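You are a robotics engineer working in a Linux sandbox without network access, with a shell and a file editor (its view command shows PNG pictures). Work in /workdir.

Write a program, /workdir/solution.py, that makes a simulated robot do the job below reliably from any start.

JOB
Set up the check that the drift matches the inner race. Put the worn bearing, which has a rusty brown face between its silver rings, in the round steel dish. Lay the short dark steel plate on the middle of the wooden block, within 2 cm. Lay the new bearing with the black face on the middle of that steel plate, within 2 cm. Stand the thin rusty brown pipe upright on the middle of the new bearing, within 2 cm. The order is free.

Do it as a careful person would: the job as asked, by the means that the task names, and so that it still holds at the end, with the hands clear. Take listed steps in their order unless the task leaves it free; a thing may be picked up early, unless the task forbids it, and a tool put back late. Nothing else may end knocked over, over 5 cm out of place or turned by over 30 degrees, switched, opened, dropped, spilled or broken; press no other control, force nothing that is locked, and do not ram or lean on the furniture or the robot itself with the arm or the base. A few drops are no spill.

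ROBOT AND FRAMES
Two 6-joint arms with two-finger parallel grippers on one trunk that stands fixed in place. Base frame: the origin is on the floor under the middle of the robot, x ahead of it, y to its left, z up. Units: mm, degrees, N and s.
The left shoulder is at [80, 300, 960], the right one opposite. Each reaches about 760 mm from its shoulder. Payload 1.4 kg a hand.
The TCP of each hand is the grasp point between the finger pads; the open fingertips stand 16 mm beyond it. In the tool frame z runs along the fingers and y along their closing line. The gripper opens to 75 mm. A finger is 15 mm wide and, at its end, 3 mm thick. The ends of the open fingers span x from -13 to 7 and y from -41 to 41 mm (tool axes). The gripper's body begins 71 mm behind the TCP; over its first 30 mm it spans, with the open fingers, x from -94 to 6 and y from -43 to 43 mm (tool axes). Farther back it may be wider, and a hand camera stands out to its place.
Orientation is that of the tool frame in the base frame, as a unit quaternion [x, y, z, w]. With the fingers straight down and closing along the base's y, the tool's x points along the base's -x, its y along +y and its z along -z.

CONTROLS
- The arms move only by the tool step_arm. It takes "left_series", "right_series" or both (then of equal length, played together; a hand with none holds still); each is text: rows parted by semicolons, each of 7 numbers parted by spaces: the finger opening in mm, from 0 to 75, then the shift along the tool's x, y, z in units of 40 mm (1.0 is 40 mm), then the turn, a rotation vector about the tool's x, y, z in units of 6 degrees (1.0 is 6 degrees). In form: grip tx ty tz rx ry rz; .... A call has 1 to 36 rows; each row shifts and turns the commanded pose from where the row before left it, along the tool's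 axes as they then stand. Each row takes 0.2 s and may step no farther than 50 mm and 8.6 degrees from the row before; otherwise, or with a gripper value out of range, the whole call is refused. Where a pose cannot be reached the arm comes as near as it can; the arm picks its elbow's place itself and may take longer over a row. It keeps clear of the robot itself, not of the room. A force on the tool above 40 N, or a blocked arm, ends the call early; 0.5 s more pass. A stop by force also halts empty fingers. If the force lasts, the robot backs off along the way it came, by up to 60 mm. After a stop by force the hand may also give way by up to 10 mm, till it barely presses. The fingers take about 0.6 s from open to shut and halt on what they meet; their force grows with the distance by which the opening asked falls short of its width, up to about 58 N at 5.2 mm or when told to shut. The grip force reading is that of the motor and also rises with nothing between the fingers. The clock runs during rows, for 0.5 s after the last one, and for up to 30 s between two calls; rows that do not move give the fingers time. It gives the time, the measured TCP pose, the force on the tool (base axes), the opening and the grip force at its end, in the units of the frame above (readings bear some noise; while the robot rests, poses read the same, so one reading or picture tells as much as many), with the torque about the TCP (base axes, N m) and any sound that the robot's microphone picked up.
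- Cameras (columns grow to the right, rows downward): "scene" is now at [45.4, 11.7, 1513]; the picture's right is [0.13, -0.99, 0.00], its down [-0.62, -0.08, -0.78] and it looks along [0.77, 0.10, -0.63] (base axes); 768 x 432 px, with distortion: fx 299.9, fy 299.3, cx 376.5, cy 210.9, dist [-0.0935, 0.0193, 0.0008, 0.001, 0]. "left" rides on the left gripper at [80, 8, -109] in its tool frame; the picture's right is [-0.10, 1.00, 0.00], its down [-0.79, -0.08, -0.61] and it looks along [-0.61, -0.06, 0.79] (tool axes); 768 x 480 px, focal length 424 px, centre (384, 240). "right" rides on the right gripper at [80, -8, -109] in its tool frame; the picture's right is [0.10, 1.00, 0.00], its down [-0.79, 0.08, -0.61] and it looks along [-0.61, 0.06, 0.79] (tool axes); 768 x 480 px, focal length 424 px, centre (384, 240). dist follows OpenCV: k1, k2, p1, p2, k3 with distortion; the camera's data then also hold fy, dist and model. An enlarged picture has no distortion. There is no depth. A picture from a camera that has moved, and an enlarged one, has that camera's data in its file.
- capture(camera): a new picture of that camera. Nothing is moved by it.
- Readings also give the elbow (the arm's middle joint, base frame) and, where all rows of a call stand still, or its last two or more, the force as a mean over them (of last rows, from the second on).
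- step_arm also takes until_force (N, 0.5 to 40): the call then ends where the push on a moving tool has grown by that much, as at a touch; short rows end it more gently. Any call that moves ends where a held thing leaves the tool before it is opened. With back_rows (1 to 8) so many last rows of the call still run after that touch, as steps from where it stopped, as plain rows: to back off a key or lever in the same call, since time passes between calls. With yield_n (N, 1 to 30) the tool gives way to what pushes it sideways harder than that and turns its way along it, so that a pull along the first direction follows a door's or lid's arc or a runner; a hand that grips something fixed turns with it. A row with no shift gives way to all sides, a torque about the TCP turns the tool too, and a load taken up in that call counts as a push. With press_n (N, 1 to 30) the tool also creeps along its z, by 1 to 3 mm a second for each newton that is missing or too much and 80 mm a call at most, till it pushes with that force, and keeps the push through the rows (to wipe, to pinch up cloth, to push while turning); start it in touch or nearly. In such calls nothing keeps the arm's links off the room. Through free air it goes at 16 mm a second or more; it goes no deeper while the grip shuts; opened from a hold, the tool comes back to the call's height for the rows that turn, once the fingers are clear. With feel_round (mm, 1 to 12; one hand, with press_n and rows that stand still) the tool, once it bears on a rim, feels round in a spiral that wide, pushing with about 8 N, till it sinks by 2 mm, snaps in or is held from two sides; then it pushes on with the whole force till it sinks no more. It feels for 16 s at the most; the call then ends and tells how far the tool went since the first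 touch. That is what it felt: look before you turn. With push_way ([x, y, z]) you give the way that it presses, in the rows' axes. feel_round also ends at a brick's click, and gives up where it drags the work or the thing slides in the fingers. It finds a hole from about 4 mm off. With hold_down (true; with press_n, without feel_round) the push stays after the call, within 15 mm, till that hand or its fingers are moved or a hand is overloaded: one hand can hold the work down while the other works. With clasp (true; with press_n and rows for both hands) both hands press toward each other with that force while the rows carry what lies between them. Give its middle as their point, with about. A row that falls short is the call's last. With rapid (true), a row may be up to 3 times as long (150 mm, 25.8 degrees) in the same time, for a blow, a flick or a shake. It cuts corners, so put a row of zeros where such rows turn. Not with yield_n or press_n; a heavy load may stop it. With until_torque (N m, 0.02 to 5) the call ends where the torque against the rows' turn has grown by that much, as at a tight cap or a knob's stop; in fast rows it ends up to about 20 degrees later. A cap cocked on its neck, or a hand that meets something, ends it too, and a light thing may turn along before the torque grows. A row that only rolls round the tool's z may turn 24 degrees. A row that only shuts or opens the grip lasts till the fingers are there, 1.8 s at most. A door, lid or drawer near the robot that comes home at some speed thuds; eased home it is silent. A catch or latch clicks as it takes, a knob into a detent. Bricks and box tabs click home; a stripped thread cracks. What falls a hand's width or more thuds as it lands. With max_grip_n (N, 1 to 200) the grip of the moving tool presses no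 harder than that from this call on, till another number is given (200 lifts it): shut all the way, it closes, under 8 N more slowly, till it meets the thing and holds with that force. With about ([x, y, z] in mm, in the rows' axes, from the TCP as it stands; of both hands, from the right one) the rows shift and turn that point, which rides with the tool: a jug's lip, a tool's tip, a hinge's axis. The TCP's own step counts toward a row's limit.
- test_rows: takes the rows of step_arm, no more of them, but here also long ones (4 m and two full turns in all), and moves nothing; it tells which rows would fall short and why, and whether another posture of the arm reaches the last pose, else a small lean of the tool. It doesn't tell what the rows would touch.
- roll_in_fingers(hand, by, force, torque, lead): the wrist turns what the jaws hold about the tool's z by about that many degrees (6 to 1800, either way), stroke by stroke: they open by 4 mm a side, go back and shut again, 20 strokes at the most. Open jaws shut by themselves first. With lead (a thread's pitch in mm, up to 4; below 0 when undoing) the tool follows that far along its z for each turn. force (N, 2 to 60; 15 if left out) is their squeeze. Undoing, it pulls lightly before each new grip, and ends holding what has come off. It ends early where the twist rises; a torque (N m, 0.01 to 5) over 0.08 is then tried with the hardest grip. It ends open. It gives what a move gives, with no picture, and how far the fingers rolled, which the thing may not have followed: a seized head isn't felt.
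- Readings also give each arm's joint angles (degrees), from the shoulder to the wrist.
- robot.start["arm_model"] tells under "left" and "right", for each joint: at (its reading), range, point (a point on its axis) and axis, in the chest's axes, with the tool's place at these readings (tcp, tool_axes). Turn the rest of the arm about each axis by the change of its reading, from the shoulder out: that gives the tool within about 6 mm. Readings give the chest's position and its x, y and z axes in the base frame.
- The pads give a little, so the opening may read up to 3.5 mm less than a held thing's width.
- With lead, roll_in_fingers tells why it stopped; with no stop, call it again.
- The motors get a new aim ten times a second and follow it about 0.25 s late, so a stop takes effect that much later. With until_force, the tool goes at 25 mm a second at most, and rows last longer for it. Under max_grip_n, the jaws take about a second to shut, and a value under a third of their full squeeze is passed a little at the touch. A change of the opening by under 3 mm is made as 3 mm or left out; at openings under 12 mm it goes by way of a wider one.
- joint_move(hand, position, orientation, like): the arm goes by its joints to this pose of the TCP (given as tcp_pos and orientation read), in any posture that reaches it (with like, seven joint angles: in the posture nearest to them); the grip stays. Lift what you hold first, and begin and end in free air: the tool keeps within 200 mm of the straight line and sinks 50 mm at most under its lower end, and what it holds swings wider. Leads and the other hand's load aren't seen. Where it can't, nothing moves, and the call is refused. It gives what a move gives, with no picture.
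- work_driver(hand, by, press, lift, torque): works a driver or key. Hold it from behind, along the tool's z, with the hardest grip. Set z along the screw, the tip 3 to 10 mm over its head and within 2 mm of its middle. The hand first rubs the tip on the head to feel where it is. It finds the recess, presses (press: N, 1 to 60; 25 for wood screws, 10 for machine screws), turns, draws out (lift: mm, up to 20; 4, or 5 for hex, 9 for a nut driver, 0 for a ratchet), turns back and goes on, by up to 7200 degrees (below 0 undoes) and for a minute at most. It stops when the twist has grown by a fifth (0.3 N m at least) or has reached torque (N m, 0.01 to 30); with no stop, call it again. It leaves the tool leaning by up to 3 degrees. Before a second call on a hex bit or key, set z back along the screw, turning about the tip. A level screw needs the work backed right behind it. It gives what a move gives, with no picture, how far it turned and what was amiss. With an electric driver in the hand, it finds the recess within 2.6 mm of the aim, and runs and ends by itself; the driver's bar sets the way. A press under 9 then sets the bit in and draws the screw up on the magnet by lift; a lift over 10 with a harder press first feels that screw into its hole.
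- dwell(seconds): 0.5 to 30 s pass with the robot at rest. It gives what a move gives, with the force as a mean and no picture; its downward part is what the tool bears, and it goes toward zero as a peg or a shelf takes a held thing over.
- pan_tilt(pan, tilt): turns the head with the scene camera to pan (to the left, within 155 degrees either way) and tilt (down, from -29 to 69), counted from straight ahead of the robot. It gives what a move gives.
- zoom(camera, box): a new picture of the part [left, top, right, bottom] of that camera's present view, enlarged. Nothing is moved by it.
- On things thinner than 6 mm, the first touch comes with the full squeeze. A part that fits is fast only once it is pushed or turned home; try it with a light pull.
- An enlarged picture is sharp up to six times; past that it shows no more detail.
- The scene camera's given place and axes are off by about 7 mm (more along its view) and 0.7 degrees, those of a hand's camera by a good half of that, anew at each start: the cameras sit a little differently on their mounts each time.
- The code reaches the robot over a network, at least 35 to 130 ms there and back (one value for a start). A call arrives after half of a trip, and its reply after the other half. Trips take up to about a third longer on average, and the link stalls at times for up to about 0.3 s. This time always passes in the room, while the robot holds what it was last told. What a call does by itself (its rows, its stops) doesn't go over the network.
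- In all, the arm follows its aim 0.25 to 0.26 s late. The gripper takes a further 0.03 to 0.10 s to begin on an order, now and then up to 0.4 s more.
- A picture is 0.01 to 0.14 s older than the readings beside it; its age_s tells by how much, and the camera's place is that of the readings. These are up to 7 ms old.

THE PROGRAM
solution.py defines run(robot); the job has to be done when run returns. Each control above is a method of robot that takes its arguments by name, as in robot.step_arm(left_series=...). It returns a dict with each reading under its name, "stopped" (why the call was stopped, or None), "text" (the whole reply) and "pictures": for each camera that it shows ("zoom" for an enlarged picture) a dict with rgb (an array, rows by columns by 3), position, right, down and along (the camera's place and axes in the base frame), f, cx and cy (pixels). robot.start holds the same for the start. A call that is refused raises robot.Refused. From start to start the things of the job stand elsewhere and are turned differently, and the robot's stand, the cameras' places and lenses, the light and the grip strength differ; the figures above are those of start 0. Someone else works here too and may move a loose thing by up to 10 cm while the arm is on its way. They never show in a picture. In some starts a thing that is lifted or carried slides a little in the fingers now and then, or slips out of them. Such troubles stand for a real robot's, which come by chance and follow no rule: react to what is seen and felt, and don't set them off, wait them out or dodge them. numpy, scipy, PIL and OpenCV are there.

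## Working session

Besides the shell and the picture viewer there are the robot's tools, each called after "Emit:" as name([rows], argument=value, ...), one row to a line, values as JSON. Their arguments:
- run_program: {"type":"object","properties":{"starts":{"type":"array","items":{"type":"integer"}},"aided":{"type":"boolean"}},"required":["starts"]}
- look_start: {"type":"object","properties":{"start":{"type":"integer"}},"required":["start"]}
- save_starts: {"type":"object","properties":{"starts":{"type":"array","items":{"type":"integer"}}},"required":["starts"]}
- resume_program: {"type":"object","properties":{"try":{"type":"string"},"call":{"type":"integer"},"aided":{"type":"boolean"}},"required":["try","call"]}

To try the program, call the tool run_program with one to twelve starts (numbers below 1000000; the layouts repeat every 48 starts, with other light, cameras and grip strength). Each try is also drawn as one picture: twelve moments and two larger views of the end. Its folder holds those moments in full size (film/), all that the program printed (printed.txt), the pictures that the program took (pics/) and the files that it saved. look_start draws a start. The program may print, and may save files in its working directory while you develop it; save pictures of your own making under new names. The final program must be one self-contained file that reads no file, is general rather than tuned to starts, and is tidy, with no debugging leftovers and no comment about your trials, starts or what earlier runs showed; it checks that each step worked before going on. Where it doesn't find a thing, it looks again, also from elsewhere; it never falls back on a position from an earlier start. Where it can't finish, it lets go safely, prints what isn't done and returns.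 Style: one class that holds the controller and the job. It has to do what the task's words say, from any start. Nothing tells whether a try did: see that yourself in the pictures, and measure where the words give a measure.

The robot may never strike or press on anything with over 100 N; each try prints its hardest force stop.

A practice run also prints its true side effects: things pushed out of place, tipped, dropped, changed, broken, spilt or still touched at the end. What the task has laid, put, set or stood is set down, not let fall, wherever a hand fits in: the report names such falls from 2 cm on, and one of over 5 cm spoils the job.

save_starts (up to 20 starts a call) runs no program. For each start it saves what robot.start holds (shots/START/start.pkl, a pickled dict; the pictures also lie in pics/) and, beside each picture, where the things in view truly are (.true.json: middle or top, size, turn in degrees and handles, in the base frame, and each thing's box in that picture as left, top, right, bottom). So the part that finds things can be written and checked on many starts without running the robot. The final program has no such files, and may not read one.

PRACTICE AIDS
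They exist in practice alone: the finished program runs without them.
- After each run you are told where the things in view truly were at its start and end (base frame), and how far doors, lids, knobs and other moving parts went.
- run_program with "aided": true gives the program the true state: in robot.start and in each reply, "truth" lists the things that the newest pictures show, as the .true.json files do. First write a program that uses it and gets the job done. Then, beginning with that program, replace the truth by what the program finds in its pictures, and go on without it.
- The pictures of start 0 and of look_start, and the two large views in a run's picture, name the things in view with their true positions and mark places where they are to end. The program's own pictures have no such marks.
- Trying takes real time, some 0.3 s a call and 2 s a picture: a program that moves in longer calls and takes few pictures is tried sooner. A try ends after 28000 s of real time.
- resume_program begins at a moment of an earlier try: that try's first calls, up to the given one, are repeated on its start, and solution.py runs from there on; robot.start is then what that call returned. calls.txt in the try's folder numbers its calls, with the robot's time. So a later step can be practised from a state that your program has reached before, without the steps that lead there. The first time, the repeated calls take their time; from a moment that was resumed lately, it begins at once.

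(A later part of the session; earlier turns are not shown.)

```bash
cd /workdir; sed -n 480,1000p solution.py
```

```text
        if box:
            view = self.view_of(self.robot.zoom(camera=arm.hand, box=box)["pictures"]["zoom"])
        else:
            view = self.view_of(self.robot.capture(camera=arm.hand)["pictures"][arm.hand])
        gap = self.gap(arm)
        if not arm.held and not box and len(arm.mount_errors) < 5:
            fingers = [self.pose(np.diag([1, side, 1]), (0, side * gap / 2, 0)) for side in (-1, 1)]

            def score(steps, blur):
                tool = np.linalg.inv(self.pose(place=steps) @ arm.mount)
                on_edges, in_view = np.sum([self.match(view, "finger", tool @ finger, blur)
                                            for finger in fingers], 0)
                return on_edges / in_view

            arm.mount_errors.append(self.search(score, (4, 4, 4), (8, 4, 2, 1, 0)))
        view.mount = self.pose(place=np.median(arm.mount_errors, 0)) @ arm.mount
        view.pose = self.true_pose(arm) @ view.mount
        self.mask_hand(view, arm, np.array(list(product((8, -94), (-75, 75), (-64, -72)))))
        return view

    def mask_hand(self, view, arm, body):
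        """Leave a hand's fingers, and these points of its body, out of a picture."""
        fingers = self.hand_points(self.gap(arm))[0]
        for part in (fingers[fingers[:, 1] > 0], fingers[fingers[:, 1] < 0], body):
            self.mask(view, self.apply(np.linalg.inv(view.pose) @ self.true_pose(arm), part))

    def look_at(self, arm, point, back, height):
        """A picture from a hand held that far before a point and that high, placed in the map."""
        toward = point - arm.points[0]
        reach = np.linalg.norm(toward[:2])
        place = arm.points[0] + toward * min(reach - back, 500) / reach
        place[2] = BENCH + height
        joints, _ = self.inverse(arm, self.pose(self.tool_axes([self.heading(toward)], 28), place))
        self.travel(arm, joints[0])
        view = self.hand_view(arm)
        if self.things:
            nearest = min(self.things, key=lambda name: np.linalg.norm(self.place(name) - point))
            self.locate(arm, view, nearest, 1.3)
        view.middle, view.sharper = point[1], False
        view.bench = self.bench_in(view)
        return view

    def locate(self, arm, picture, target, doubt):
        """Correct the hand's place in the map from its picture; return whether the target showed.

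        All things near by are fitted together, with the map stretched a little if need be."""
        pivot, view = self.place(target), self.copy_of(picture)
        names = [name for name in self.things if np.linalg.norm(self.place(name) - pivot) < 230]
        for holder in self.arms:
            if holder.held:
                load = np.linalg.inv(view.pose) @ self.true_pose(holder) @ holder.hold
                self.mask(view, self.apply(load, self.hull(holder.held) * 1.05))

        def score(steps, blur):
            into_camera, total = np.linalg.inv(self.nudged(view.pose, steps[:, :6], pivot)), 0
            for name in names:
                stretch = self.pose(place=steps[:, 6:] * (self.place(name) - pivot))
                poses = into_camera @ stretch @ self.things[name]
                on_edges, in_view = self.match(view, name, poses, blur)
                total = total + (1 if name == target else 0.4) * on_edges / (in_view + 150)
            return total

        spread = (*(doubt * np.array([12, 12, 8, 2.5, 2.5, 2.5])), 0.015, 0.012, 0)
        blurs, rounds = ((8, 5, 3, 2, 1, 0, 0), 3) if doubt > 0.5 else ((4, 2, 1, 0, 0), 1)
        step, _ = self.best_search(score, spread, blurs, rounds)
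        view.pose = self.nudged(view.pose, step[:6], pivot)
        seen = self.refine(view, target, self.things[target], 2)
        clear = self.clearness(view, target, seen[None])[0]
        if clear < CLEAR - (0 if doubt > 0.5 else 0.07):
            return False
        picture.pose, self.things[target] = view.pose, seen
        self.seen_at(arm, view.pose @ np.linalg.inv(view.mount))
        return True

    def hold_score(self, arm, views, pivot):
        """A function that tells how clearly pictures show a held thing after steps about pivot."""
        def score(steps, blur):
            poses = tool @ self.nudged(arm.hold, steps, pivot)
            return np.mean([self.clearness(view, arm.held, poses, blur) for view in views], 0)

        tool = self.true_pose(arm)
        return score

    def see_hold(self, arm, view):
        """Measure how the hand holds its thing. A small change may be noise, and counts in part."""
        middle, slide = arm.hold[:3, 3], SLIDE[arm.held]
        score = self.hold_score(arm, [view], middle)
        step, clear = self.best_search(score, slide, (6, 3, 1.5, 0, 0))
        step *= np.clip(np.linalg.norm(step / np.maximum(slide, 2)) / 2, 0.5, 1)
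        if clear > 0.27:
            arm.hold = self.nudged(arm.hold, step, middle)

    def see_lean(self, arm, views):
        """Measure how the upright pipe is held, from its own hand and from the side.

        Above the fingers only a sliver of it shows, so every lean about its foot is tried."""
        foot = arm.hold[:3, 3] - HALF["pipe"][2] * arm.hold[:3, 2]
        score = self.hold_score(arm, views, foot)
        lean, shift = self.grid(np.arange(-12, 12.1, 0.3), np.arange(-2.5, 2.6, 0.5))
        across = np.cross((0, 1, 0), arm.hold[:3, 2])
        steps = np.c_[np.outer(shift, across), np.outer(lean, (0, 1, 0))]
        steps += self.best_search(score, SLIDE["pipe"], (6, 3, 1.5, 0, 0))[0]
        step = steps[np.argmax(score(steps, 0))]
        step += self.search(lambda more, blur: score(step + more, blur),
                            (1, 0.5, 1, 0.5, 0.3, 0.5), (0, 0))
        if score(step[None], 0)[0] > 0.27:
            arm.hold = self.nudged(arm.hold, step, foot)

    def watch(self, helper, arm):
        """Bring the free hand to where it sees the stack from the side; return whether it does."""
        aside, back, height = self.grid(range(40, 91, 10), range(220, 421, 40), (150, 180))
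        heading = self.heading(self.true_pose(arm)[:3, 2]) - np.sign(helper.points[0, 1]) * aside
        places = self.place("new") - self.turn("Z", heading)[:, :, 0] * back[:, None]
        places[:, 2] = BENCH + height
        joints, cost = self.rate(helper, self.pose(self.tool_axes(heading, 33), places), 75, ())
        if not np.isfinite(cost).any():
            return False
        helper.opening = 75.0
        self.travel(helper, joints[np.argmin(cost + back / 15 - aside / 3)])
        return self.locate(helper, self.hand_view(helper), "block", 1.3)

    def side_view(self, helper, arm):
        """The watching hand's picture, placed by the new bearing; or None, if that doesn't show.

        Only its strong edges count for the pipe, which is nearly as dark as the fingers on it."""
        view, bearing = self.hand_view(helper, SIDE_BOX), self.things["new"]
        masked = self.copy_of(view)
        self.mask_hand(masked, arm, self.hand_points(0)[1])
        if not self.locate(helper, masked, "new", 0.3):
            return None
        view.pose = self.pose(place=(bearing - self.things["new"])[:3, 3]) @ masked.pose
        view.rust, self.things["new"] = 3 * self.edge_map(view.tone, 0.4), bearing
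        return view

    # ---------------------------------------------------------------- the scene camera

    def scene_view(self, middle, half):
        """An enlarged picture of the box with that middle and those half sizes."""
        camera = self.scene
        corners = middle + np.array(list(product((-1, 1), repeat=3))) * half - camera["position"]
        lens = np.diag([camera["f"], camera["fy"], 1.0])
        lens[:2, 2] = camera["cx"], camera["cy"]
        local = corners @ np.transpose([camera["right"], camera["down"], camera["along"]])
        pixels = cv2.projectPoints(local, np.zeros(3), np.zeros(3), lens,
                                   np.array(camera["dist"], float))[0][:, 0]
        pixels = np.clip(pixels, 0, camera["rgb"].shape[1::-1])
        box = [*np.floor(pixels.min(0)), *np.ceil(pixels.max(0))]
        reply = self.robot.zoom(camera="scene", box=[int(side) for side in box])
        view = self.view_of(reply["pictures"]["zoom"])
        view.middle, view.bench, view.sharper = middle[1], self.bench_colour, True
        return view

    def tiles(self, near_side):
        """Two enlarged pictures of the bench, deep enough to show the pipe on its stack."""
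        return [self.scene_view(np.array([(near_side + FAR_SIDE) / 2, y, BENCH]),
                                ((FAR_SIDE - near_side) / 2, TILE, 0)) for y in (-200, 240)]

    def floor(self, name, x, y):
        """The height at which a thing is borne there: by the bench, or by a mapped thing."""
        floor = np.full(x.shape, BENCH)
        for other in NAMES[:NAMES.index(name)]:
            if other in self.things and {name, other} != set(BEARINGS):
                level = self.place(other)[2]
                points = np.stack([x, y, np.full(x.shape, level)], -1)
                if other == "dish":
                    over = np.linalg.norm(points - self.place(other), axis=-1) < 70
                else:
                    over = self.distance(other, points) < 0
                top = BENCH + DISH_FLOOR if other == "dish" else level + HALF[other][2]
                floor = np.where(over, np.maximum(floor, top), floor)
        return floor

    def resting(self, name, x, y, yaw, upright=False, floor=None):
        """Poses of a thing that lies flat there; the pipe may stand upright instead."""
        x, y, yaw = np.broadcast_arrays(x, y, yaw)
        floor = self.floor(name, x, y) if floor is None else np.full(x.shape, floor)
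        lying = name == "pipe" and not upright
        tilt, height = (89, HALF[name][0] + 1) if lying else (0, HALF[name][2])
        return self.pose(self.turn("ZY", yaw, tilt), np.stack([x, y, floor + height], -1))

    def tumbled(self, name, x, y, axes):
        """The poses there, with these axes, in which a thing stands on edge or leans on one."""
        hull = self.hull(name) @ axes.T
        low = hull[np.argmin(hull[:, 2])]
        z = self.floor(name, x + low[0], y + low[1]) - low[2]
        poses = self.pose(axes, np.stack([x, y, z], -1))
        if abs(axes[2, 2]) < 0.01:
            return poses
        gap = np.full(x.shape, np.inf)
        for other in self.things:
            gap = np.minimum(gap, self.distance(other, poses[:, None, :3, 3] + hull).min(1))
        return poses[(gap > -4) & (gap < 10)]

    @staticmethod
    def is_tumbled(name, pose):
        """Whether a thing at this pose neither lies flat nor stands upright."""
        return pose[2, 2] < 0.995 and (name != "pipe" or abs(pose[2, 2]) > 0.05)

    def at_rest(self, name, pose):
        """The resting pose that a thing comes to from about this one."""
        upright = name != "pipe" or abs(pose[2, 2]) > 0.7
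        yaw = self.heading(pose[:3, 0 if upright else 2])
        return self.resting(name, *pose[:2, 3], yaw, upright)

    def colour(self, view, name, poses):
        """How red and how bright a thing's face is at these poses, beside the bench."""
        if name in BOXES:
            face = np.array(list(product((-0.85, -0.6, 0.6, 0.85), (-0.8, 0.8), (1,)))) * HALF[name]
        elif name == "pipe":
            face = np.outer(np.linspace(-55, 55, 13), (0, 0, 1))
        else:
            face = np.array([(14.5 * np.cos(t), 14.5 * np.sin(t), 6) for t in np.arange(24) / 3.82])
        pixels = self.pixels(view, self.apply(np.linalg.inv(view.pose) @ poses, face))
        red, green, _ = np.log((self.sample(view.rgb, pixels) + 5) / view.bench).T
        return np.median(red - green, 0), np.median(green, 0)

    def merit(self, view, name, poses, blur):
        """How well poses of a thing fit a picture: by its outline and by its colour."""
        merit = self.clearness(view, name, poses, blur)
        if name in COLOURS:
            for value, (low, high) in zip(self.colour(view, name, poses), COLOURS[name]):
                merit = merit - np.clip(3 * np.maximum(low - value, value - high), 0, 0.3)
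        return merit

    def refine(self, view, name, pose, doubt=5):
        """The pose near this one, and on the same ground, whose outline fits a picture best."""
        def score(steps, blur):
            return self.clearness(view, name, self.nudged(pose, steps, foot), blur)

        points = self.apply(pose, self.hull(name))
        foot = points[points[:, 2] < points[:, 2].min() + 3].mean(0)
        tilt, turn = self.is_tumbled(name, pose), name in BOXES or pose[2, 2] < 0.995
        spread = doubt * np.array([1, 1, 0, tilt, tilt, turn])
        return self.nudged(pose, self.search(score, spread, (3, 1.5, 0), 100 + 100 * tilt), foot)

    def hides(self, name, view, point, margin):
        """Whether a mapped thing comes within margin of a camera's line of sight to a point."""
        sight = view.pose[:3, 3] - point
        sight = point + np.outer(np.arange(25, 90, 5), sight / np.linalg.norm(sight))
        return self.distance(name, sight).min() < margin

    def judge(self, view, name, pose):
        """The merit of a refined pose (0 where mapped things are in its way), and that pose."""
        pose = self.refine(view, name, pose)
        body = np.vstack([self.apply(pose, self.hull(name)), pose[:3, 3]])
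        for other in self.things.keys() - {name}:
            hidden = other == "block" and self.hides(other, view, pose[:3, 3], -3)
            if hidden or self.distance(other, body).min() < -4:
                return 0, pose
        return self.merit(view, name, pose[None], 0)[0], pose

    def hunt(self, view, name, tumbled=False):
        """The likeliest poses of a thing in a picture of the bench, each with its merit."""
        step = 4 if name in BEARINGS else 7
        x, y = self.grid(self.edge + np.arange(8, 310, step),
                         view.middle + np.arange(-TILE + 20, TILE - 20, step))
        if tumbled:
            sets = [self.tumbled(name, x, y, self.turn("ZYX", yaw, *tilt))
                    for yaw in range(0, 360, 12) for tilt in TUMBLES[name]]
        else:
            yaws = range(0, 180, {"block": 15, "plate": 12, "pipe": 9}.get(name, 180))
            sets = [self.resting(name, x, y, yaw) for yaw in yaws]
            sets += [self.resting(name, x, y, 0, upright=True)] if name == "pipe" else []
        sets = [poses for poses in sets if len(poses)]
        if not sets:
            return []
        merits = np.concatenate([self.merit(view, name, poses, 3) for poses in sets])
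        poses, found = np.concatenate(sets), []
        for _ in range(5):
            best = poses[np.argmax(merits)]
            merits[np.linalg.norm(poses[:, :3, 3] - best[:3, 3], axis=1) < 18] = -1
            found.append(self.judge(view, name, best))
        return found

    def find_edge(self, tiles):
        """Find where the bench begins, and its colour.

        The edge may show a little askew. Of two such edges, the nearer is that of a shelf below."""
        x, yaw = self.grid(np.arange(NEAR_SIDE, NEAR_SIDE + 310), np.arange(-2, 2.1, 0.25))
        edges = self.pose(self.turn("Z", yaw), np.outer(x, (1, 0, 0)) + (0, 0, BENCH))
        merit = sum(self.clearness(view, "bench", edges @ self.pose(place=(0, view.middle, 0)), 1)
                    for view in tiles)
        self.edge = x[np.argmax(merit + x / 400)]
        self.bench_colour = np.mean([self.bench_in(view) for view in tiles], 0)

    def bench_in(self, view):
        """The bench's colour in a picture."""
        points = np.transpose(self.grid(self.edge + np.arange(20, 220, 10),
                                        view.middle + np.arange(-240, 240, 10), [BENCH]))
        pixels = self.pixels(view, self.apply(np.linalg.inv(view.pose), points))[None]
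        return np.median(self.sample(view.rgb, pixels)[self.sample(view.seen, pixels) > 0.9], 0) + 5

    def unexplained(self, view, name, before):
        """A picture without the edges of mapped things, and without what lay on this one."""
        view = self.copy_of(view)
        into_camera = np.linalg.inv(view.pose)
        for other, pose in self.things.items():
            starts, ends, facing = self.edges_in(view, other, (into_camera @ pose)[None])
            lines = np.stack([starts[facing], ends[facing]], 1).clip(-5000, 5000)
            cv2.polylines(view.seen, lines.round().astype(np.int32), False, 0, 3)
        for other in NAMES[NAMES.index(name) + 1:]:
            if other in before and other != "dish":
                self.mask(view, self.apply(into_camera @ before[other], self.hull(other)), 1)
        return view

    def look_closer(self, view, pose):
        """The merit and pose of the pipe from a closer picture, which also tells its ends apart."""
        pose = self.at_rest("pipe", pose)
        if view.sharper:
            view = self.scene_view(pose[:3, 3], np.abs(pose[:3, 2]) * 55 + 35)
        ends = [pose] if pose[2, 2] > 0.5 else [pose, pose @ self.pose(self.turn("X", 180))]
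        merit, pose = max((self.judge(view, "pipe", end) for end in ends), key=lambda pair: pair[0])
        return merit, pose, view

    def find(self, views, name, before):
        """Put a thing on the map if these pictures show it; before is the last map."""
        views = [self.unexplained(view, name, before) for view in views]
        found = [(*pair, view) for view in views for pair in self.hunt(view, name)]
        if name in before:
            covered = any(np.linalg.norm((pose - before[name])[:2, 3]) < 20
                          for other, pose in before.items() if GOAL.get(other) == name)
            for view in views:
                merit, pose = self.judge(view, name, self.at_rest(name, before[name]))
                found.append((merit + (0.1 if covered else 0.04), pose, view))
        found.sort(key=lambda find: -find[0])
        if name == "pipe":
            apart = [np.linalg.norm((pose - found[0][1])[:3, 3]) > 8 for _, pose, _ in found]
            found = [self.look_closer(found[i][2], found[i][1]) for i in {0, np.argmax(apart)}]
        merit, pose, _ = max(found, key=lambda find: find[0])
        pose, least = self.at_rest(name, pose), FOUND[name]
        if name in GOAL and self.moves[name] and merit < (0.55 if name in self.fallen else least):
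            for clear, tumbled in [pair for view in views for pair in self.hunt(view, name, True)]:
                if clear - 0.1 > max(merit, least):
                    merit, pose = clear - 0.1, tumbled
        if merit > least:
            self.things[name] = pose
        return name in self.things

    def draw_map(self, sources, before):
        """Map each thing from the first of these sets of pictures that shows it."""
        self.things = {}
        for name in self.missing():
            any(self.find(views, name, before) for views in sources)

    def survey(self):
        """Map the bench anew; the free hands look for what the scene camera doesn't show."""
        for arm in self.arms:
            self.park(arm)
        if self.scene is None:
            self.now = self.robot.pan_tilt(pan=0, tilt=HEAD_TILT)
            self.scene = self.robot.capture(camera="scene")["pictures"]["scene"]
            self.find_edge(self.tiles(NEAR_SIDE))
        tiles, before = self.tiles(self.edge - 40), self.things
        self.draw_map([tiles], before)
        if self.missing():
            views = []
            for arm in self.arms:
                for part in () if arm.held else (1.3, 0):
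                    point = np.array([self.edge + 120, part * arm.points[0, 1], BENCH])
                    views.append(self.look_at(arm, point, 210, 250))
                self.park(arm)
            self.draw_map([tiles, views], before)

    def missing(self):
        """The things that are neither on the map nor in a hand."""
        held = [arm.held for arm in self.arms]
        return [name for name in NAMES if name not in self.things and name not in held]

    # ---------------------------------------------------------------- planning

    def room(self, arm, poses, opening, leave_out=(), bench=False):
        """The least distance from the hand, and what it holds, to the mapped things.

        The fingers and their load may touch the things in leave_out, and the bench unless it is
        asked for; the rest of the hand may touch nothing."""
        fingers, rest = self.hand_points(opening)
        if arm.held:
            fingers = np.vstack([fingers, self.apply(arm.hold, self.hull(arm.held))])
        fingers, rest = self.apply(poses, fingers), self.apply(poses, rest)
        gaps = [rest[..., 2] - BENCH] + ([fingers[..., 2] - BENCH] if bench else [])
        for name in self.things:
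            gaps.append(self.distance(name, rest))
            if name not in leave_out:
                gaps.append(self.distance(name, fingers))
        return np.min([gap.min(-1) for gap in gaps], 0)

    def rate(self, arm, poses, opening, leave_out, margin=2.5):
        """Joints for tool poses that are come down to from above, and a cost (inf: no way)."""
        joints, spare = self.inverse(arm, poses)
        cost = np.full(len(poses), np.inf)
        ok = spare > 2 * margin
        if ok.any():
            room = np.min([self.room(arm, self.true_pose(arm, joints[ok] - lift * SHOULDER),
                                     opening, leave_out) for lift in (0, 2)], 0)
            cost[ok] = np.where(room < margin - 3, np.inf,
                                np.maximum(0, 18 - room) ** 2 / 15
                                + np.maximum(0, 22 - spare[ok]) ** 2 / 40
                                + np.abs(joints[ok, 4] - 90) / 30 + np.abs(joints[ok, 5]) / 60)
        return joints, cost

    @staticmethod
    def opening_for(name):
        return 2 * (HALF[name][1] + (13 if name == "pipe" else PLAY))

    def holds(self, name):
        """The ways to hold a thing, as its poses in the tool's axes, and a cost for each.

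        In each, the fingertips reach down to what the thing lies on."""
        if name == "pipe":
            heading, lean, along = np.hstack([self.grid((0, 180), range(-30, 46, 15), [0]),
                                              self.grid([0], range(-40, -19, 5), [-32]),
                                              self.grid([180], (20, 30, 40), [-32])])
        elif name == "plate":
            heading, lean, along = self.grid((0, 180), range(12, 52, 3), (-14, 0, 14))
        else:
            heading, lean, along = self.grid([0], range(15, 52, 3), [0])
        thing = self.resting(name, 0.0, 0.0, 0.0, floor=0)
        axes = self.tool_axes(heading, lean)
        tools = self.pose(axes, np.outer(along, (1, 0, 0)) - axes @ PINCH)
        tools[:, 2, 3] -= self.apply(tools, TIPS)[..., 2].min(1)
        cost = np.abs(along) / (12 if name == "pipe" else 4) + np.abs(lean) / 25
        return np.linalg.inv(tools) @ thing, cost

    def alike(self, name, pose):
        """Poses that do as well as this one, or nearly, for the fingers; and a cost for each."""
        if name == "pipe" and pose[2, 2] < 0.5:
            skew, spin = self.grid((-24, -12, 0, 12, 24), (-12, -6, 0, 6, 12))
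            axes = self.turn("Z", skew) @ pose[:3, :3] @ self.turn("Z", spin)
            places = pose[:3, 3] + np.outer(np.abs(spin), (0, 0, 0.4))  # room for the lower finger
            return self.pose(axes, places), np.abs(skew) / 1.5 + spin ** 2 / 50
        if name == "plate":
            yaw, aside = self.grid((-8, 0, 8), (-3, 0, 3))
            return (pose @ self.pose(self.turn("Z", yaw), np.outer(aside, (0, 1, 0))),
                    np.abs(yaw) / 2 + np.abs(aside))
        yaw = np.arange(0, 360, 10)
        return pose @ self.pose(self.turn("Z", yaw)), np.zeros(len(yaw))

    def grasps(self, name, holds):
        """The poses by which a mapped thing may be taken, and their cost with each hold."""
        poses, extra = self.alike(name, self.things[name])
        extra = extra[:, None] + np.zeros(len(holds))
        if name == "pipe" and poses[0, 2, 2] < 0.5:
            # Fingers that stand askew turn the pipe as they close; that works at its middle.
            pinches = (poses[:, None] @ np.linalg.inv(holds) @ (*PINCH, 1))[..., :3]
            aside = (pinches - self.place(name)) @ self.things[name][:3, 1]
            extra[np.abs(aside) > 4] = np.inf
        return poses, extra

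    def goals(self, arm, name, beyond=0):
        """The poses at which a thing may be set down for the job, and a cost for each.

        For more reach it may come a little toward the arm, and meet its place edge first.
        A plan puts them farther away, by beyond, to keep some reach in hand."""
        support = self.things[GOAL[name]]
        toward = arm.points[0] - support[:3, 3]
        if name == "new":
            toward = support[:3, 0] * (support[:3, 0] @ toward)
        toward = toward * (1, 1, 0) / np.hypot(*toward[:2])
        most_shift, most_tilt = LEEWAY[name]
        shift, tilt, yaw = self.grid((0, 0.5, 1), (-1, -0.5, 0, 0.5, 1), range(0, 360, 10))
        x, y, _ = (support[:3, 3] + np.outer(shift * most_shift, toward)).T
        poses = self.resting(name, x, y, yaw, upright=True)
        poses[:, :3, 3] -= beyond * toward
        poses[:, 2, 3] += HALF[name][0] * np.radians(np.abs(tilt) * most_tilt)
        cost = 10 * shift ** 2 + 6 * np.abs(tilt)
        return poses @ self.pose(self.turn("Y", tilt * most_tilt)), cost

    def reach(self, arm, name, choices, holds, leave_out, margin=2.5):
        """Tool poses, joints and costs for each choice of a thing's pose and each hold."""
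        poses, extra = choices
        tools = (poses[:, None] @ np.linalg.inv(holds)).reshape(-1, 4, 4)
        joints, cost = self.rate(arm, tools, self.opening_for(name), leave_out, margin)
        return tools, joints, cost.reshape(len(poses), -1) + extra.reshape(len(poses), -1)

    def goal_costs(self, arm, name, holds):
        """The cost of setting a thing down in its place with each hold."""
        def costs(holds, beyond=0):
            return self.reach(arm, name, self.goals(arm, name, beyond), holds,
                              self.may_touch(name, GOAL[name]))[2].min(0)

        if name != "pipe":
            return costs(holds)
        # The hand's camera has to look down on the pipe's foot, and the arm needs reach in hand.
        foot = self.apply(np.linalg.inv(arm.mount) @ holds, -np.diag(HALF[name])[2:])[:, 0]
        slope = np.degrees(np.arcsin(-holds[:, 2, 2]))
        fit = (holds[:, 0, 2] < 0) & (foot[:, 1] / foot[:, 2] > -0.48) & (slope > 15)
        cost = np.where(fit, np.maximum(0, 30 - slope), np.inf)
        cost[fit] += np.minimum(costs(holds[fit], 18), costs(holds[fit]) + 50)
        return cost

    def is_free(self, name, poses, gap, rim=25):
        """Whether a thing at these poses is gap from the others, and rim from the bench's edge."""
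        points = np.concatenate([self.apply(poses, self.hull(name)), poses[:, None, :3, 3]], 1)
        free = points[..., 0].min(1) > self.edge + rim
        for other in self.things.keys() - {name}:
            free &= self.distance(other, points).min(1) > gap
            free &= np.linalg.norm(poses[:, :2, 3] - self.place(other)[:2], axis=1) > HALF[other][1]
        return free

    def free_spots(self, name):
        """Resting poses on the free parts of the bench; the pipe's end may jut over its edge."""
        yaws = {"pipe": range(0, 360, 10), "plate": range(0, 180, 20)}.get(name, [0])
        x, y, yaw = self.grid(self.edge + np.array([45, 70, 95, 120]), range(-400, 401, 50), yaws)
        spots = self.resting(name, x, y, yaw, floor=BENCH)
        return spots[self.is_free(name, spots, 40, -25 if name == "pipe" else 25)]

    def at_spots(self, name, spots):
        """The poses that put a thing just as it lies at each of these spots, at no cost."""
        poses = np.concatenate([poses[extra == 0] for poses, extra in
                                (self.alike(name, spot) for spot in spots)])
        return poses, np.zeros(len(poses))

    def spot_costs(self, name, spots, holds):
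        """The cost of having a thing at each spot, by arm, spot and hold."""
        choices = self.at_spots(name, spots)
        costs = [self.reach(arm, name, choices, holds, (name,))[2] for arm in self.arms]
        return np.reshape(costs, (len(self.arms), len(spots), -1, len(holds))).min(2)

    def plan(self, name, ready):
        """A thing's next move: its cost, the arm, each hold's cost, and a spot (None: its goal).
```

```bash
cd /workdir; sed -n 1000,1500p solution.py
```

```text
        Where no one hold serves both ends, the thing goes by way of free spots, for new holds.
        A thing whose place isn't ready only goes to a free spot."""
        holds, effort = self.holds(name)
        effort = effort + self.random.uniform(0, 3 * self.mishaps[name], len(holds))
        takes = [self.reach(arm, name, self.grasps(name, holds), holds, self.under(name))[1:]
                 for arm in self.arms]
        take = effort + [cost.min(0) for _, cost in takes]
        elbow = max(joints[cost.ravel() < 40, 2].max(initial=0) for joints, cost in takes)
        give, spot = np.full(take.shape, np.inf), None
        if ready:
            give = np.array([self.goal_costs(arm, name, holds) for arm in self.arms])
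        if (take + give).min() > 30 and np.isfinite(take).any():
            spots = self.free_spots(name)
            there = self.spot_costs(name, spots, holds)
            onward = give if ready else np.zeros(take.shape)
            for _ in range(3):
                from_spot = REGRASP + (there + (onward + effort)[:, None]).min((0, 2))
                onward = np.minimum(onward, (there + from_spot[:, None]).min(1))
            from_spot += np.linalg.norm(spots[:, :3, 3] - self.place(name), axis=1) / 40
            total = (take[:, None] + there + from_spot[:, None]).min((0, 2))
            best = np.argmin(total)
            if total[best] < (take + give).min():
                give, spot = there[:, best] + from_spot[best], spots[best]
        hand, cost = np.argmin((take + give).min(1)), (take + give).min()
        barely_reached = name in BEARINGS and elbow < STRAIGHT_ELBOW + 14
        stuck = barely_reached or (take.min() > 40 and np.isinf(cost))
        return SimpleNamespace(name=name, cost=cost, arm=self.arms[hand], spot=spot, stuck=stuck,
                               onward=effort + give[hand])

    def cheapest(self, arm, name, options, inertia=0.02):
        """The tool's pose, the joints and the number of the best option; raise if none will do.

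        Each degree that a joint has to turn for it costs inertia."""
        tools, joints, cost = options
        cost = cost.ravel() + inertia * np.abs(joints - self.joints(arm)).sum(1)
        best = np.argmin(cost)
        if np.isinf(cost[best]):
            arm.onto = None
            raise RuntimeError(f"the {arm.hand} hand has no way to go on with the {name}")
        return tools[best], joints[best], best

    def choose(self, arm, choices, leave_out):
        """The tool's pose and the joints for the best of these poses of the held thing."""
        options = self.reach(arm, arm.held, choices, arm.hold[None], leave_out, margin=0.5)
        return self.cheapest(arm, arm.held, options)[:2]

    def rolls(self, name, shift):
        """Whether a thing rolls when it is drawn that way."""
        return name == "pipe" and abs(self.things[name][:3, 2] @ shift) < np.linalg.norm(shift) / 2

    def drags(self, arm, name, shift, margin=2.5):
        """Tool poses, joints and costs with the shut fingertips on a thing, to draw it by shift.

        Rolled, the hand reaches farther, but its tips' corner hooks less into a bearing's bore.
        What rolls is hooked from behind instead, with the fingers as steep as they can be."""
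        points = self.apply(self.things[name], self.hull(name))
        touch = points[points[:, 2] > points[:, 2].max() - 3].mean(0)
        swing, lean, roll = self.grid(range(-30, 31, 10), range(20, 71, 3), range(-75, 76, 15))
        effort = np.abs(roll / 30) ** 3
        if self.rolls(name, shift):
            touch = self.foot(name) - 30 * shift / np.linalg.norm(shift) + (0, 0, 2)
            effort += lean
        axes = self.tool_axes(self.heading(touch - arm.points[0]) + swing, lean, roll)
        tips = axes @ TIPS.T
        tools = self.pose(axes, touch - tips[np.arange(len(tips)), :, tips[:, 2].argmin(1)])
        joints, first = self.rate(arm, tools, 0, (name,), margin)
        best = np.argsort(first + effort)[:200]
        last = self.rate(arm, self.pose(place=shift) @ tools[best], 0, (name,), margin)[1]
        return tools[best], joints[best], (first + effort)[best] + last

    def plan_drag(self, name):
        """A way to draw a thing to where it can be taken, or nearer: its cost, the arm, the shift.

        A tumbled thing is drawn by its upper edge, the way that lays it flat."""
        pose = self.things[name]
        way, length = self.grid(range(0, 360, 90 if name == "pipe" else 20), (25, 45, 60, 80, 110))
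        ways = self.turn("Z", way + self.heading(pose[:3, 2]))[:, :, 0]
        flat, shifts = self.at_rest(name, pose), ways * length[:, None]
        flat[2, 3] = self.resting(name, 0, 0, 0, floor=BENCH)[2, 3]
        spots, halfway = (self.pose(place=part * shifts) @ flat for part in (1, 0.5))
        if self.is_tumbled(name, pose):
            downhill = np.cos(np.radians(way)) * np.sign(pose[2, 2])
            free = (np.abs(downhill) if abs(pose[2, 2]) < 0.25 else downhill) > 0.8
            free &= self.is_free(name, spots, 0, 28 - HALF[name][0])
        else:
            free = self.is_free(name, spots, 10) & self.is_free(name, halfway, 0)
        far = [np.linalg.norm(spots[:, :3, 3] - arm.points[0], axis=1) for arm in self.arms]
        after = self.spot_costs(name, spots, self.holds(name)[0]).min((0, 2))
        cost = np.minimum(after, np.min(far, 0)) + length / 8
        cost += self.random.uniform(0, 2 * self.moves[name], len(cost))
        drags = [SimpleNamespace(name=name, arm=arm, shift=shifts[i],
                                 cost=cost[i] + self.drags(arm, name, shifts[i])[2].min())
                 for i in sorted(np.flatnonzero(free), key=cost.item)[:25] for arm in self.arms]
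        return min(drags, key=lambda drag: drag.cost, default=SimpleNamespace(cost=np.inf))

    @staticmethod
    def may_touch(name, onto):
        """What the fingers may come close to as they set a thing down."""
        return (name,) if onto in (None, "dish") else (name, onto)

    def foot(self, name):
        """The point straight under a thing's middle, on what it lies on."""
        points = self.apply(self.things[name], self.hull(name))
        return np.r_[self.place(name)[:2], points[:, 2].min()]

    def under(self, name):
        """A thing, and the things that it lies on."""
        below = self.foot(name) - (0, 0, 2)
        return (name, *(other for other in self.things if self.distance(other, below) < 0))

    def load(self, name):
        """The things that lie on a thing."""
        return {other for other in self.things if name in self.under(other)[1:]}

    def view_joints(self, arm, joints, back, up, pitch=0):
        """Joints that draw the hand back, raise it and pitch it, for its camera to look."""
        tool = self.true_pose(arm, joints) @ self.pose(self.turn("Y", pitch))
        behind = tool[:3, 0] * 0.6 - tool[:3, 2] * 0.8
        behind[2] = 0
        tool[:3, 3] += back * behind / np.linalg.norm(behind)
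        for height in (up, up / 2, 0):
            higher, spare = self.inverse(arm, self.pose(place=(0, 0, height)) @ tool[None])
            if spare[0] > 3:
                joints = higher[0]
                break
        return self.raised(arm, joints, up - height)

    # ---------------------------------------------------------------- handling

    def gap(self, arm):
        return self.now[arm.hand + "_finger_gap"]

    def check_grip(self, arm):
        if arm.held and self.gap(arm) < 8:
            raise RuntimeError(f"the {arm.held} has left the {arm.hand} hand")

    def sight(self, arm, target=None, doubt=0, helper=None):
        """Find the hand's place beside the target, or beside what hides that; check its hold."""
        view = self.hand_view(arm)
        self.check_grip(arm)
        if target:
            before = [name for name in ("block", "dish") if name in self.things.keys() - {target}
                      and self.hides(name, view, self.place(target), 6)]
            if not any(self.locate(arm, view, name, doubt) for name in (target, *before)):
                raise RuntimeError(f"the {target} isn't seen where it was")
        if helper and (side := self.side_view(helper, arm)):
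            self.see_lean(arm, [view, side])
        elif arm.held:
            self.see_hold(arm, view)

    def hover(self, arm, joints, height):
        """Settle that much above the tool's place at these joints."""
        above = self.raised(arm, joints, height)
        if np.abs(above - self.joints(arm)).max() > 25:
            self.travel(arm, above, 12)
        self.settle(arm, self.true_pose(arm, above), (1.5, 1.5, 4), 4)

    def approach(self, arm, name, options):
        """Bring the hand just over a thing, looking from afar and from near by.

        Each look changes the map, so the options are weighed anew; a new posture counts against
        them, as the arm's error differs there. Return the tool's pose and the option's number."""
        def choose(inertia=0.1):
            return self.cheapest(arm, name, options(), inertia)

        self.travel(arm, self.view_joints(arm, choose(0.02)[1], 45, 65))
        self.sight(arm, name, min(1.4, 0.8 + 0.2 * self.mishaps[name]))
        self.travel(arm, self.raised(arm, choose()[1], 40), 12)
        self.hover(arm, choose()[1], 32)
        self.sight(arm, name, 0.3)
        tool, joints, number = choose()
        self.hover(arm, joints, 24)
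        return tool, number

    def touch_down(self, arm, level, further=0):
        """Lower the tool to a level, and further in short steps, or until the hand is held up.

        The command may run ahead by some slack; most of it where the shoulder has yet to start."""
        slack = 28 if arm.held else 17
        while slack > 0 and (gap := self.true_pose(arm)[2, 3] - level) > 1.5 - further:
            asked = min(max(gap, further / 3) + 3, slack + 4)
            gone = -self.lift(arm, -asked, 4)
            slack = 8 if gone > 5 else slack - (asked - gone)

    def pick(self, arm, name, onward):
        """Take a thing up; onward is what each of its holds will cost later on."""
        def options():
            poses, extra = self.grasps(name, holds)
            return self.reach(arm, name, (poses, extra + onward), holds, self.under(name), 0.5)

        holds = self.holds(name)[0]
        arm.opening = self.opening_for(name)
        tool, number = self.approach(arm, name, options)
        self.lift(arm, 0.8 * (tool - self.true_pose(arm))[2, 3], 5)
        self.settle(arm, tool, (2, 2, 2))
        if self.place(name)[2] < BENCH + 15:
            self.touch_down(arm, tool[2, 3] - (6 if name == "pipe" else 3))
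        there = self.true_pose(arm)
        if there[2, 3] > tool[2, 3] + 7:
            raise RuntimeError(f"the fingers were held up above the {name}")
        if not -5 < self.grip(arm, 0) - 2 * HALF[name][1] < 3:
            self.grip(arm, self.opening_for(name))
            raise RuntimeError(f"the fingers didn't close on the {name}")
        there[2, 3] = tool[2, 3]
        arm.held, arm.hold = name, holds[number % len(holds)]
        self.fallen.discard(name)
        arm.hold[::2, 3] = (np.linalg.inv(there) @ self.things.pop(name))[::2, 3]
        self.rise(arm, 25)
        self.sight(arm)

    def drag(self, arm, name, shift):
        """Draw a thing over the bench with the shut fingertips: on its top, or from behind."""
        arm.opening = 30.0
        tool, _ = self.approach(arm, name, lambda: self.drags(arm, name, shift, margin=0.5))
        self.grip(arm, 0)
        if self.rolls(name, shift):
            self.touch_down(arm, tool[2, 3])
        else:
            self.lift(arm, 0.7 * (tool - self.true_pose(arm))[2, 3], 5)
            self.settle(arm, self.pose(place=(0, 0, 4)) @ tool, (2, 2, 3))
        axes, length = self.true_pose(arm)[:3, :3], np.linalg.norm(shift)
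        press = {} if self.rolls(name, shift) else {"press_n": 6, "push_way": (-axes[2]).tolist()}
        rows = np.zeros((10 + int(length / 5), 6))  # it presses first; the arm trails by 20 mm
        rows[5:, :3] = shift * (1 + 20 / length) @ axes / 40 / (len(rows) - 5)
        self.play(arm, rows, **press)
        self.rise(arm, 35)

    def let_go(self, arm):
        """Open the fingers and take the hand away; from the standing pipe, gently and backward."""
        self.check_grip(arm)
        name, arm.held = arm.held, None
        self.things[name] = self.at_rest(name, self.true_pose(arm) @ arm.hold)
        if name == "pipe" and self.things[name][2, 2] > 0.5:
            self.grip(arm, 0, force=2)
            self.grip(arm, self.gap(arm) + 4, force=2)
            self.grip(arm, 75)
            back = self.pose(place=np.outer(np.linspace(0, -70, 8), (0, 0, 1)))
            self.follow(arm, self.inverse(arm, self.true_pose(arm) @ back)[0], 7)
        else:
            self.grip(arm, self.opening_for(name))
        self.rise(arm, 35)

    def aim(self, arm, aside=(0, 0, 0)):
        """The tool's pose and the joints that set the held thing down in its place, or aside."""
        poses, cost = self.goals(arm, arm.held)
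        return self.choose(arm, (self.pose(place=aside) @ poses, cost),
                           self.may_touch(arm.held, GOAL[arm.held]))

    def lower(self, arm, further=0, aside=(0, 0, 0)):
        """Lower the held thing onto its place."""
        tool, joints = self.aim(arm, aside)
        self.hover(arm, joints, 13)
        self.touch_down(arm, tool[2, 3], further)

    def put(self, arm):
        """Set the held thing down in its place for the job."""
        name = arm.held
        if name == "pipe":
            step_back = 90, 25, 43 - np.degrees(np.arcsin(-arm.hold[2, 2]))
        else:
            step_back = 55, 50
        self.travel(arm, self.view_joints(arm, self.aim(arm)[1], *step_back))
        doubt = min(1.4, 0.9 + 0.2 * self.mishaps[name])
        self.sight(arm, "dish" if name == "worn" else "block", doubt)
        self.travel(arm, self.raised(arm, self.aim(arm)[1], 35), 15)
        self.hover(arm, self.aim(arm)[1], 20)
        if name == "pipe":
            self.stand(arm)
        elif name == "worn":
            self.lower(arm, further=24)
        else:
            self.sight(arm, "block", 0.3)
            self.lower(arm)
        self.let_go(arm)

    def stand(self, arm):
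        """Set the pipe on the new bearing until it is seen to stand true, with its weight on it.

        The soft arm tends to skid the same way each time, so each new try aims against the miss."""
        helper = self.arms[1 - HANDS.index(arm.hand)]
        helper = helper if self.watch(helper, arm) else None
        self.sight(arm, "new", 0.3, helper)
        aside = np.zeros(3)
        for allowed in (3.5, 4, 4.5, 5, 5.5):
            self.hover(arm, self.aim(arm, aside)[1], 20)
            self.sight(arm, "new", 0.3, helper)
            self.lower(arm, aside=aside)
            self.move(arm, self.joints(arm) + PIPE_SAG, 3)
            self.sight(arm, "new", 0.3, helper)
            miss, unsteadiness = self.footing(arm)
            if unsteadiness < allowed:
                return
            aside[:2] = np.clip(aside - 0.6 * miss.clip(-7, 7), -7, 7)[:2]
            self.move(arm, self.joints(arm) - PIPE_SAG, 3)
            self.rise(arm, 22)
        raise RuntimeError("the pipe wouldn't stand true")

    def footing(self, arm):
        """Where the held pipe's foot is from its place, and how unsteady it is (mm plus degrees).

        Sideways counts less, as the opening fingers keep the pipe from rocking that way."""
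        tool = self.true_pose(arm)
        pipe = tool @ arm.hold
        seat = self.place("new") + (0, 0, HALF["new"][2])
        miss = pipe[:3, 3] - HALF["pipe"][2] * pipe[:3, 2] - seat
        ahead = self.turn("Z", self.heading(tool[:3, 2]))
        astray = np.abs(miss @ ahead)
        astray[:2] += np.degrees(np.abs(pipe[:3, 2] @ ahead))[:2]
        return miss, np.linalg.norm(astray * (1, 0.6, 0.6))

    def put_aside(self, arm, spot=None):
        """Lay the held thing on this spot of the bench, or on the best of the free ones."""
        name = arm.held
        if spot is None:
            choices = self.at_spots(name, self.free_spots(name))
        else:
            choices = self.alike(name, spot)
        tool, joints = self.choose(arm, choices, (name,))
        self.travel(arm, self.raised(arm, joints, 35), 15)
        self.hover(arm, joints, 16)
        self.touch_down(arm, tool[2, 3], further=18)
        self.let_go(arm)

    def set_down(self, arm):
        """Lower the held thing where the hand waits, until it rests, and let go of it."""
        self.park(arm)
        self.touch_down(arm, BENCH)
        self.let_go(arm)

    # ---------------------------------------------------------------- the job

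    def is_placed(self, name):
        """Whether a thing is seen in its place. One that is hard to take again has more leeway."""
        if name not in self.things or GOAL[name] not in self.things:
            return False
        off_middle = np.linalg.norm((self.place(name) - self.place(GOAL[name]))[:2])
        if name == "worn":
            return off_middle < 60
        allowed = 18 if name == "pipe" or self.load(name) else 14
        return (off_middle < allowed and GOAL[name] in self.under(name)
                and self.things[name][2, 2] > 0.995)

    def undone(self):
        """The things that aren't in their places, or lie on one that isn't."""
        undone = []
        for name in GOAL:
            if GOAL[name] in undone or not self.is_placed(name):
                undone.append(name)
        return undone

    def is_ready(self, name):
        """Whether a thing's place is ready for it."""
        onto = GOAL[name]
        return onto in self.things and onto not in self.undone() and not self.load(onto) - {name}

    def recover(self):
        """After a mishap: open a hand that has lost its hold, and raise the hands."""
        for arm in self.arms:
            if arm.held and self.gap(arm) < 8:
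                self.fallen.add(arm.held)
                self.grip(arm, self.opening_for(arm.held))
                arm.held = None
            if np.abs(self.joints(arm) - PARK).max() > 8:
                self.rise(arm, 35)

    def next_move(self):
        """Map the bench and make the next move; return whether there was one to make."""
        self.survey()
        for arm in self.arms:
            if arm.held:
                self.busy_with, arm.tries = arm.held, arm.tries + 1
                if arm.tries < 3 and arm.onto and self.is_ready(arm.held):
                    self.put(arm)
                elif arm.tries < 5:
                    self.put_aside(arm)
                else:
                    self.set_down(arm)
                return True
        for arm in self.arms:
            if not arm.mount_errors and "block" in self.things:
                self.look_at(arm, self.place("block"), 90, 130)
                self.park(arm)
        free = [name for name in self.undone() if name in self.things and not self.load(name)
                and self.moves[name] < MOST_MOVES]
        astray = {name for name in free if self.foot(name)[2] > BENCH + 5}
        ready = {name for name in free if name not in astray and self.is_ready(name)}
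        # What lies astray on another thing goes first; the pipe goes last, as it is easily upset.
        for names in (() if self.missing() else astray, ready - {"pipe"}, ready & {"pipe"}):
            if self.move_one(sorted(names)):
                return True
        return False

    def move_one(self, names):
        """Move the one of these things that is easiest to move; return whether one could be."""
        moves = [self.plan(name, self.is_ready(name)) for name in names]
        if all(move.stuck or np.isinf(move.cost) for move in moves):
            drags = [self.plan_drag(move.name) for move in moves
                     if move.stuck and self.foot(move.name)[2] < BENCH + 5]
            moves = [drag for drag in drags if np.isfinite(drag.cost)] or moves
        move = min(moves, key=lambda move: move.cost + 10 * self.mishaps[move.name], default=None)
        if move is None or np.isinf(move.cost):
            return False
        arm, self.busy_with = move.arm, move.name
        self.moves[move.name] += 1
        if hasattr(move, "shift"):
            self.drag(arm, move.name, move.shift)
            return True
        arm.onto, arm.tries = GOAL[move.name] if move.spot is None else None, 0
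        self.pick(arm, move.name, move.onward)
        if arm.onto:
            self.put(arm)
        else:
            self.put_aside(arm, move.spot)
        return True

    def attempt(self, step):
        """Return what a step returns. Where it goes wrong, tell so, recover and return True."""
        try:
            return step()
        except (RuntimeError, ValueError, self.robot.Refused) as trouble:
            print(f"Looking again: {trouble}.")
            self.mishaps[self.busy_with] += 1
        with suppress(RuntimeError, self.robot.Refused):
            self.recover()
        return True

    def wind_up(self):
        """Empty the hands, take them out of the way and look at the result."""
        for arm in self.arms:
            if arm.held:
                self.set_down(arm)
        self.survey()

    def run(self):
        """Do the job, one checked move after another."""
        self.attempt(self.recover)
        if all(self.attempt(self.next_move) for _ in range(MOST_MOVES * len(GOAL))):
            all(self.attempt(self.wind_up) for _ in range(3))
        for name in self.undone():
            print(f"Not done: the {name} isn't seen in its place on the {GOAL[name]}.")


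def run(robot):
    DriftCheck(robot).run()
```

```bash
cd /workdir; cp solution.py cand_b.py; rm -rf src_v7; cp -r src src_v7; python3 - <<'EOT'
import ast,re
s=open('solution.py').read()
t=ast.parse(s)
names=set()
for n in ast.walk(t):
    if isinstance(n,ast.FunctionDef): names.add(n.name)
for n in t.body:
    if isinstance(n,ast.Assign):
        for x in ast.walk(n.targets[0]):
            if isinstance(x,ast.Name): names.add(x.id)
    if isinstance(n,(ast.Import,ast.ImportFrom)):
        for a in n.names: names.add(a.asname or a.name)
for n in sorted(names):
    if len(re.findall(r'\b'+n+r'\b',s))<2: print('unused',n)
print('note' in s, 'open(' in s, 'truth' in s)
EOT
md5sum solution.py
```

```text
unused __init__
True False False
762ecca9dfd1663f25e4504d8c03e946  solution.py
```

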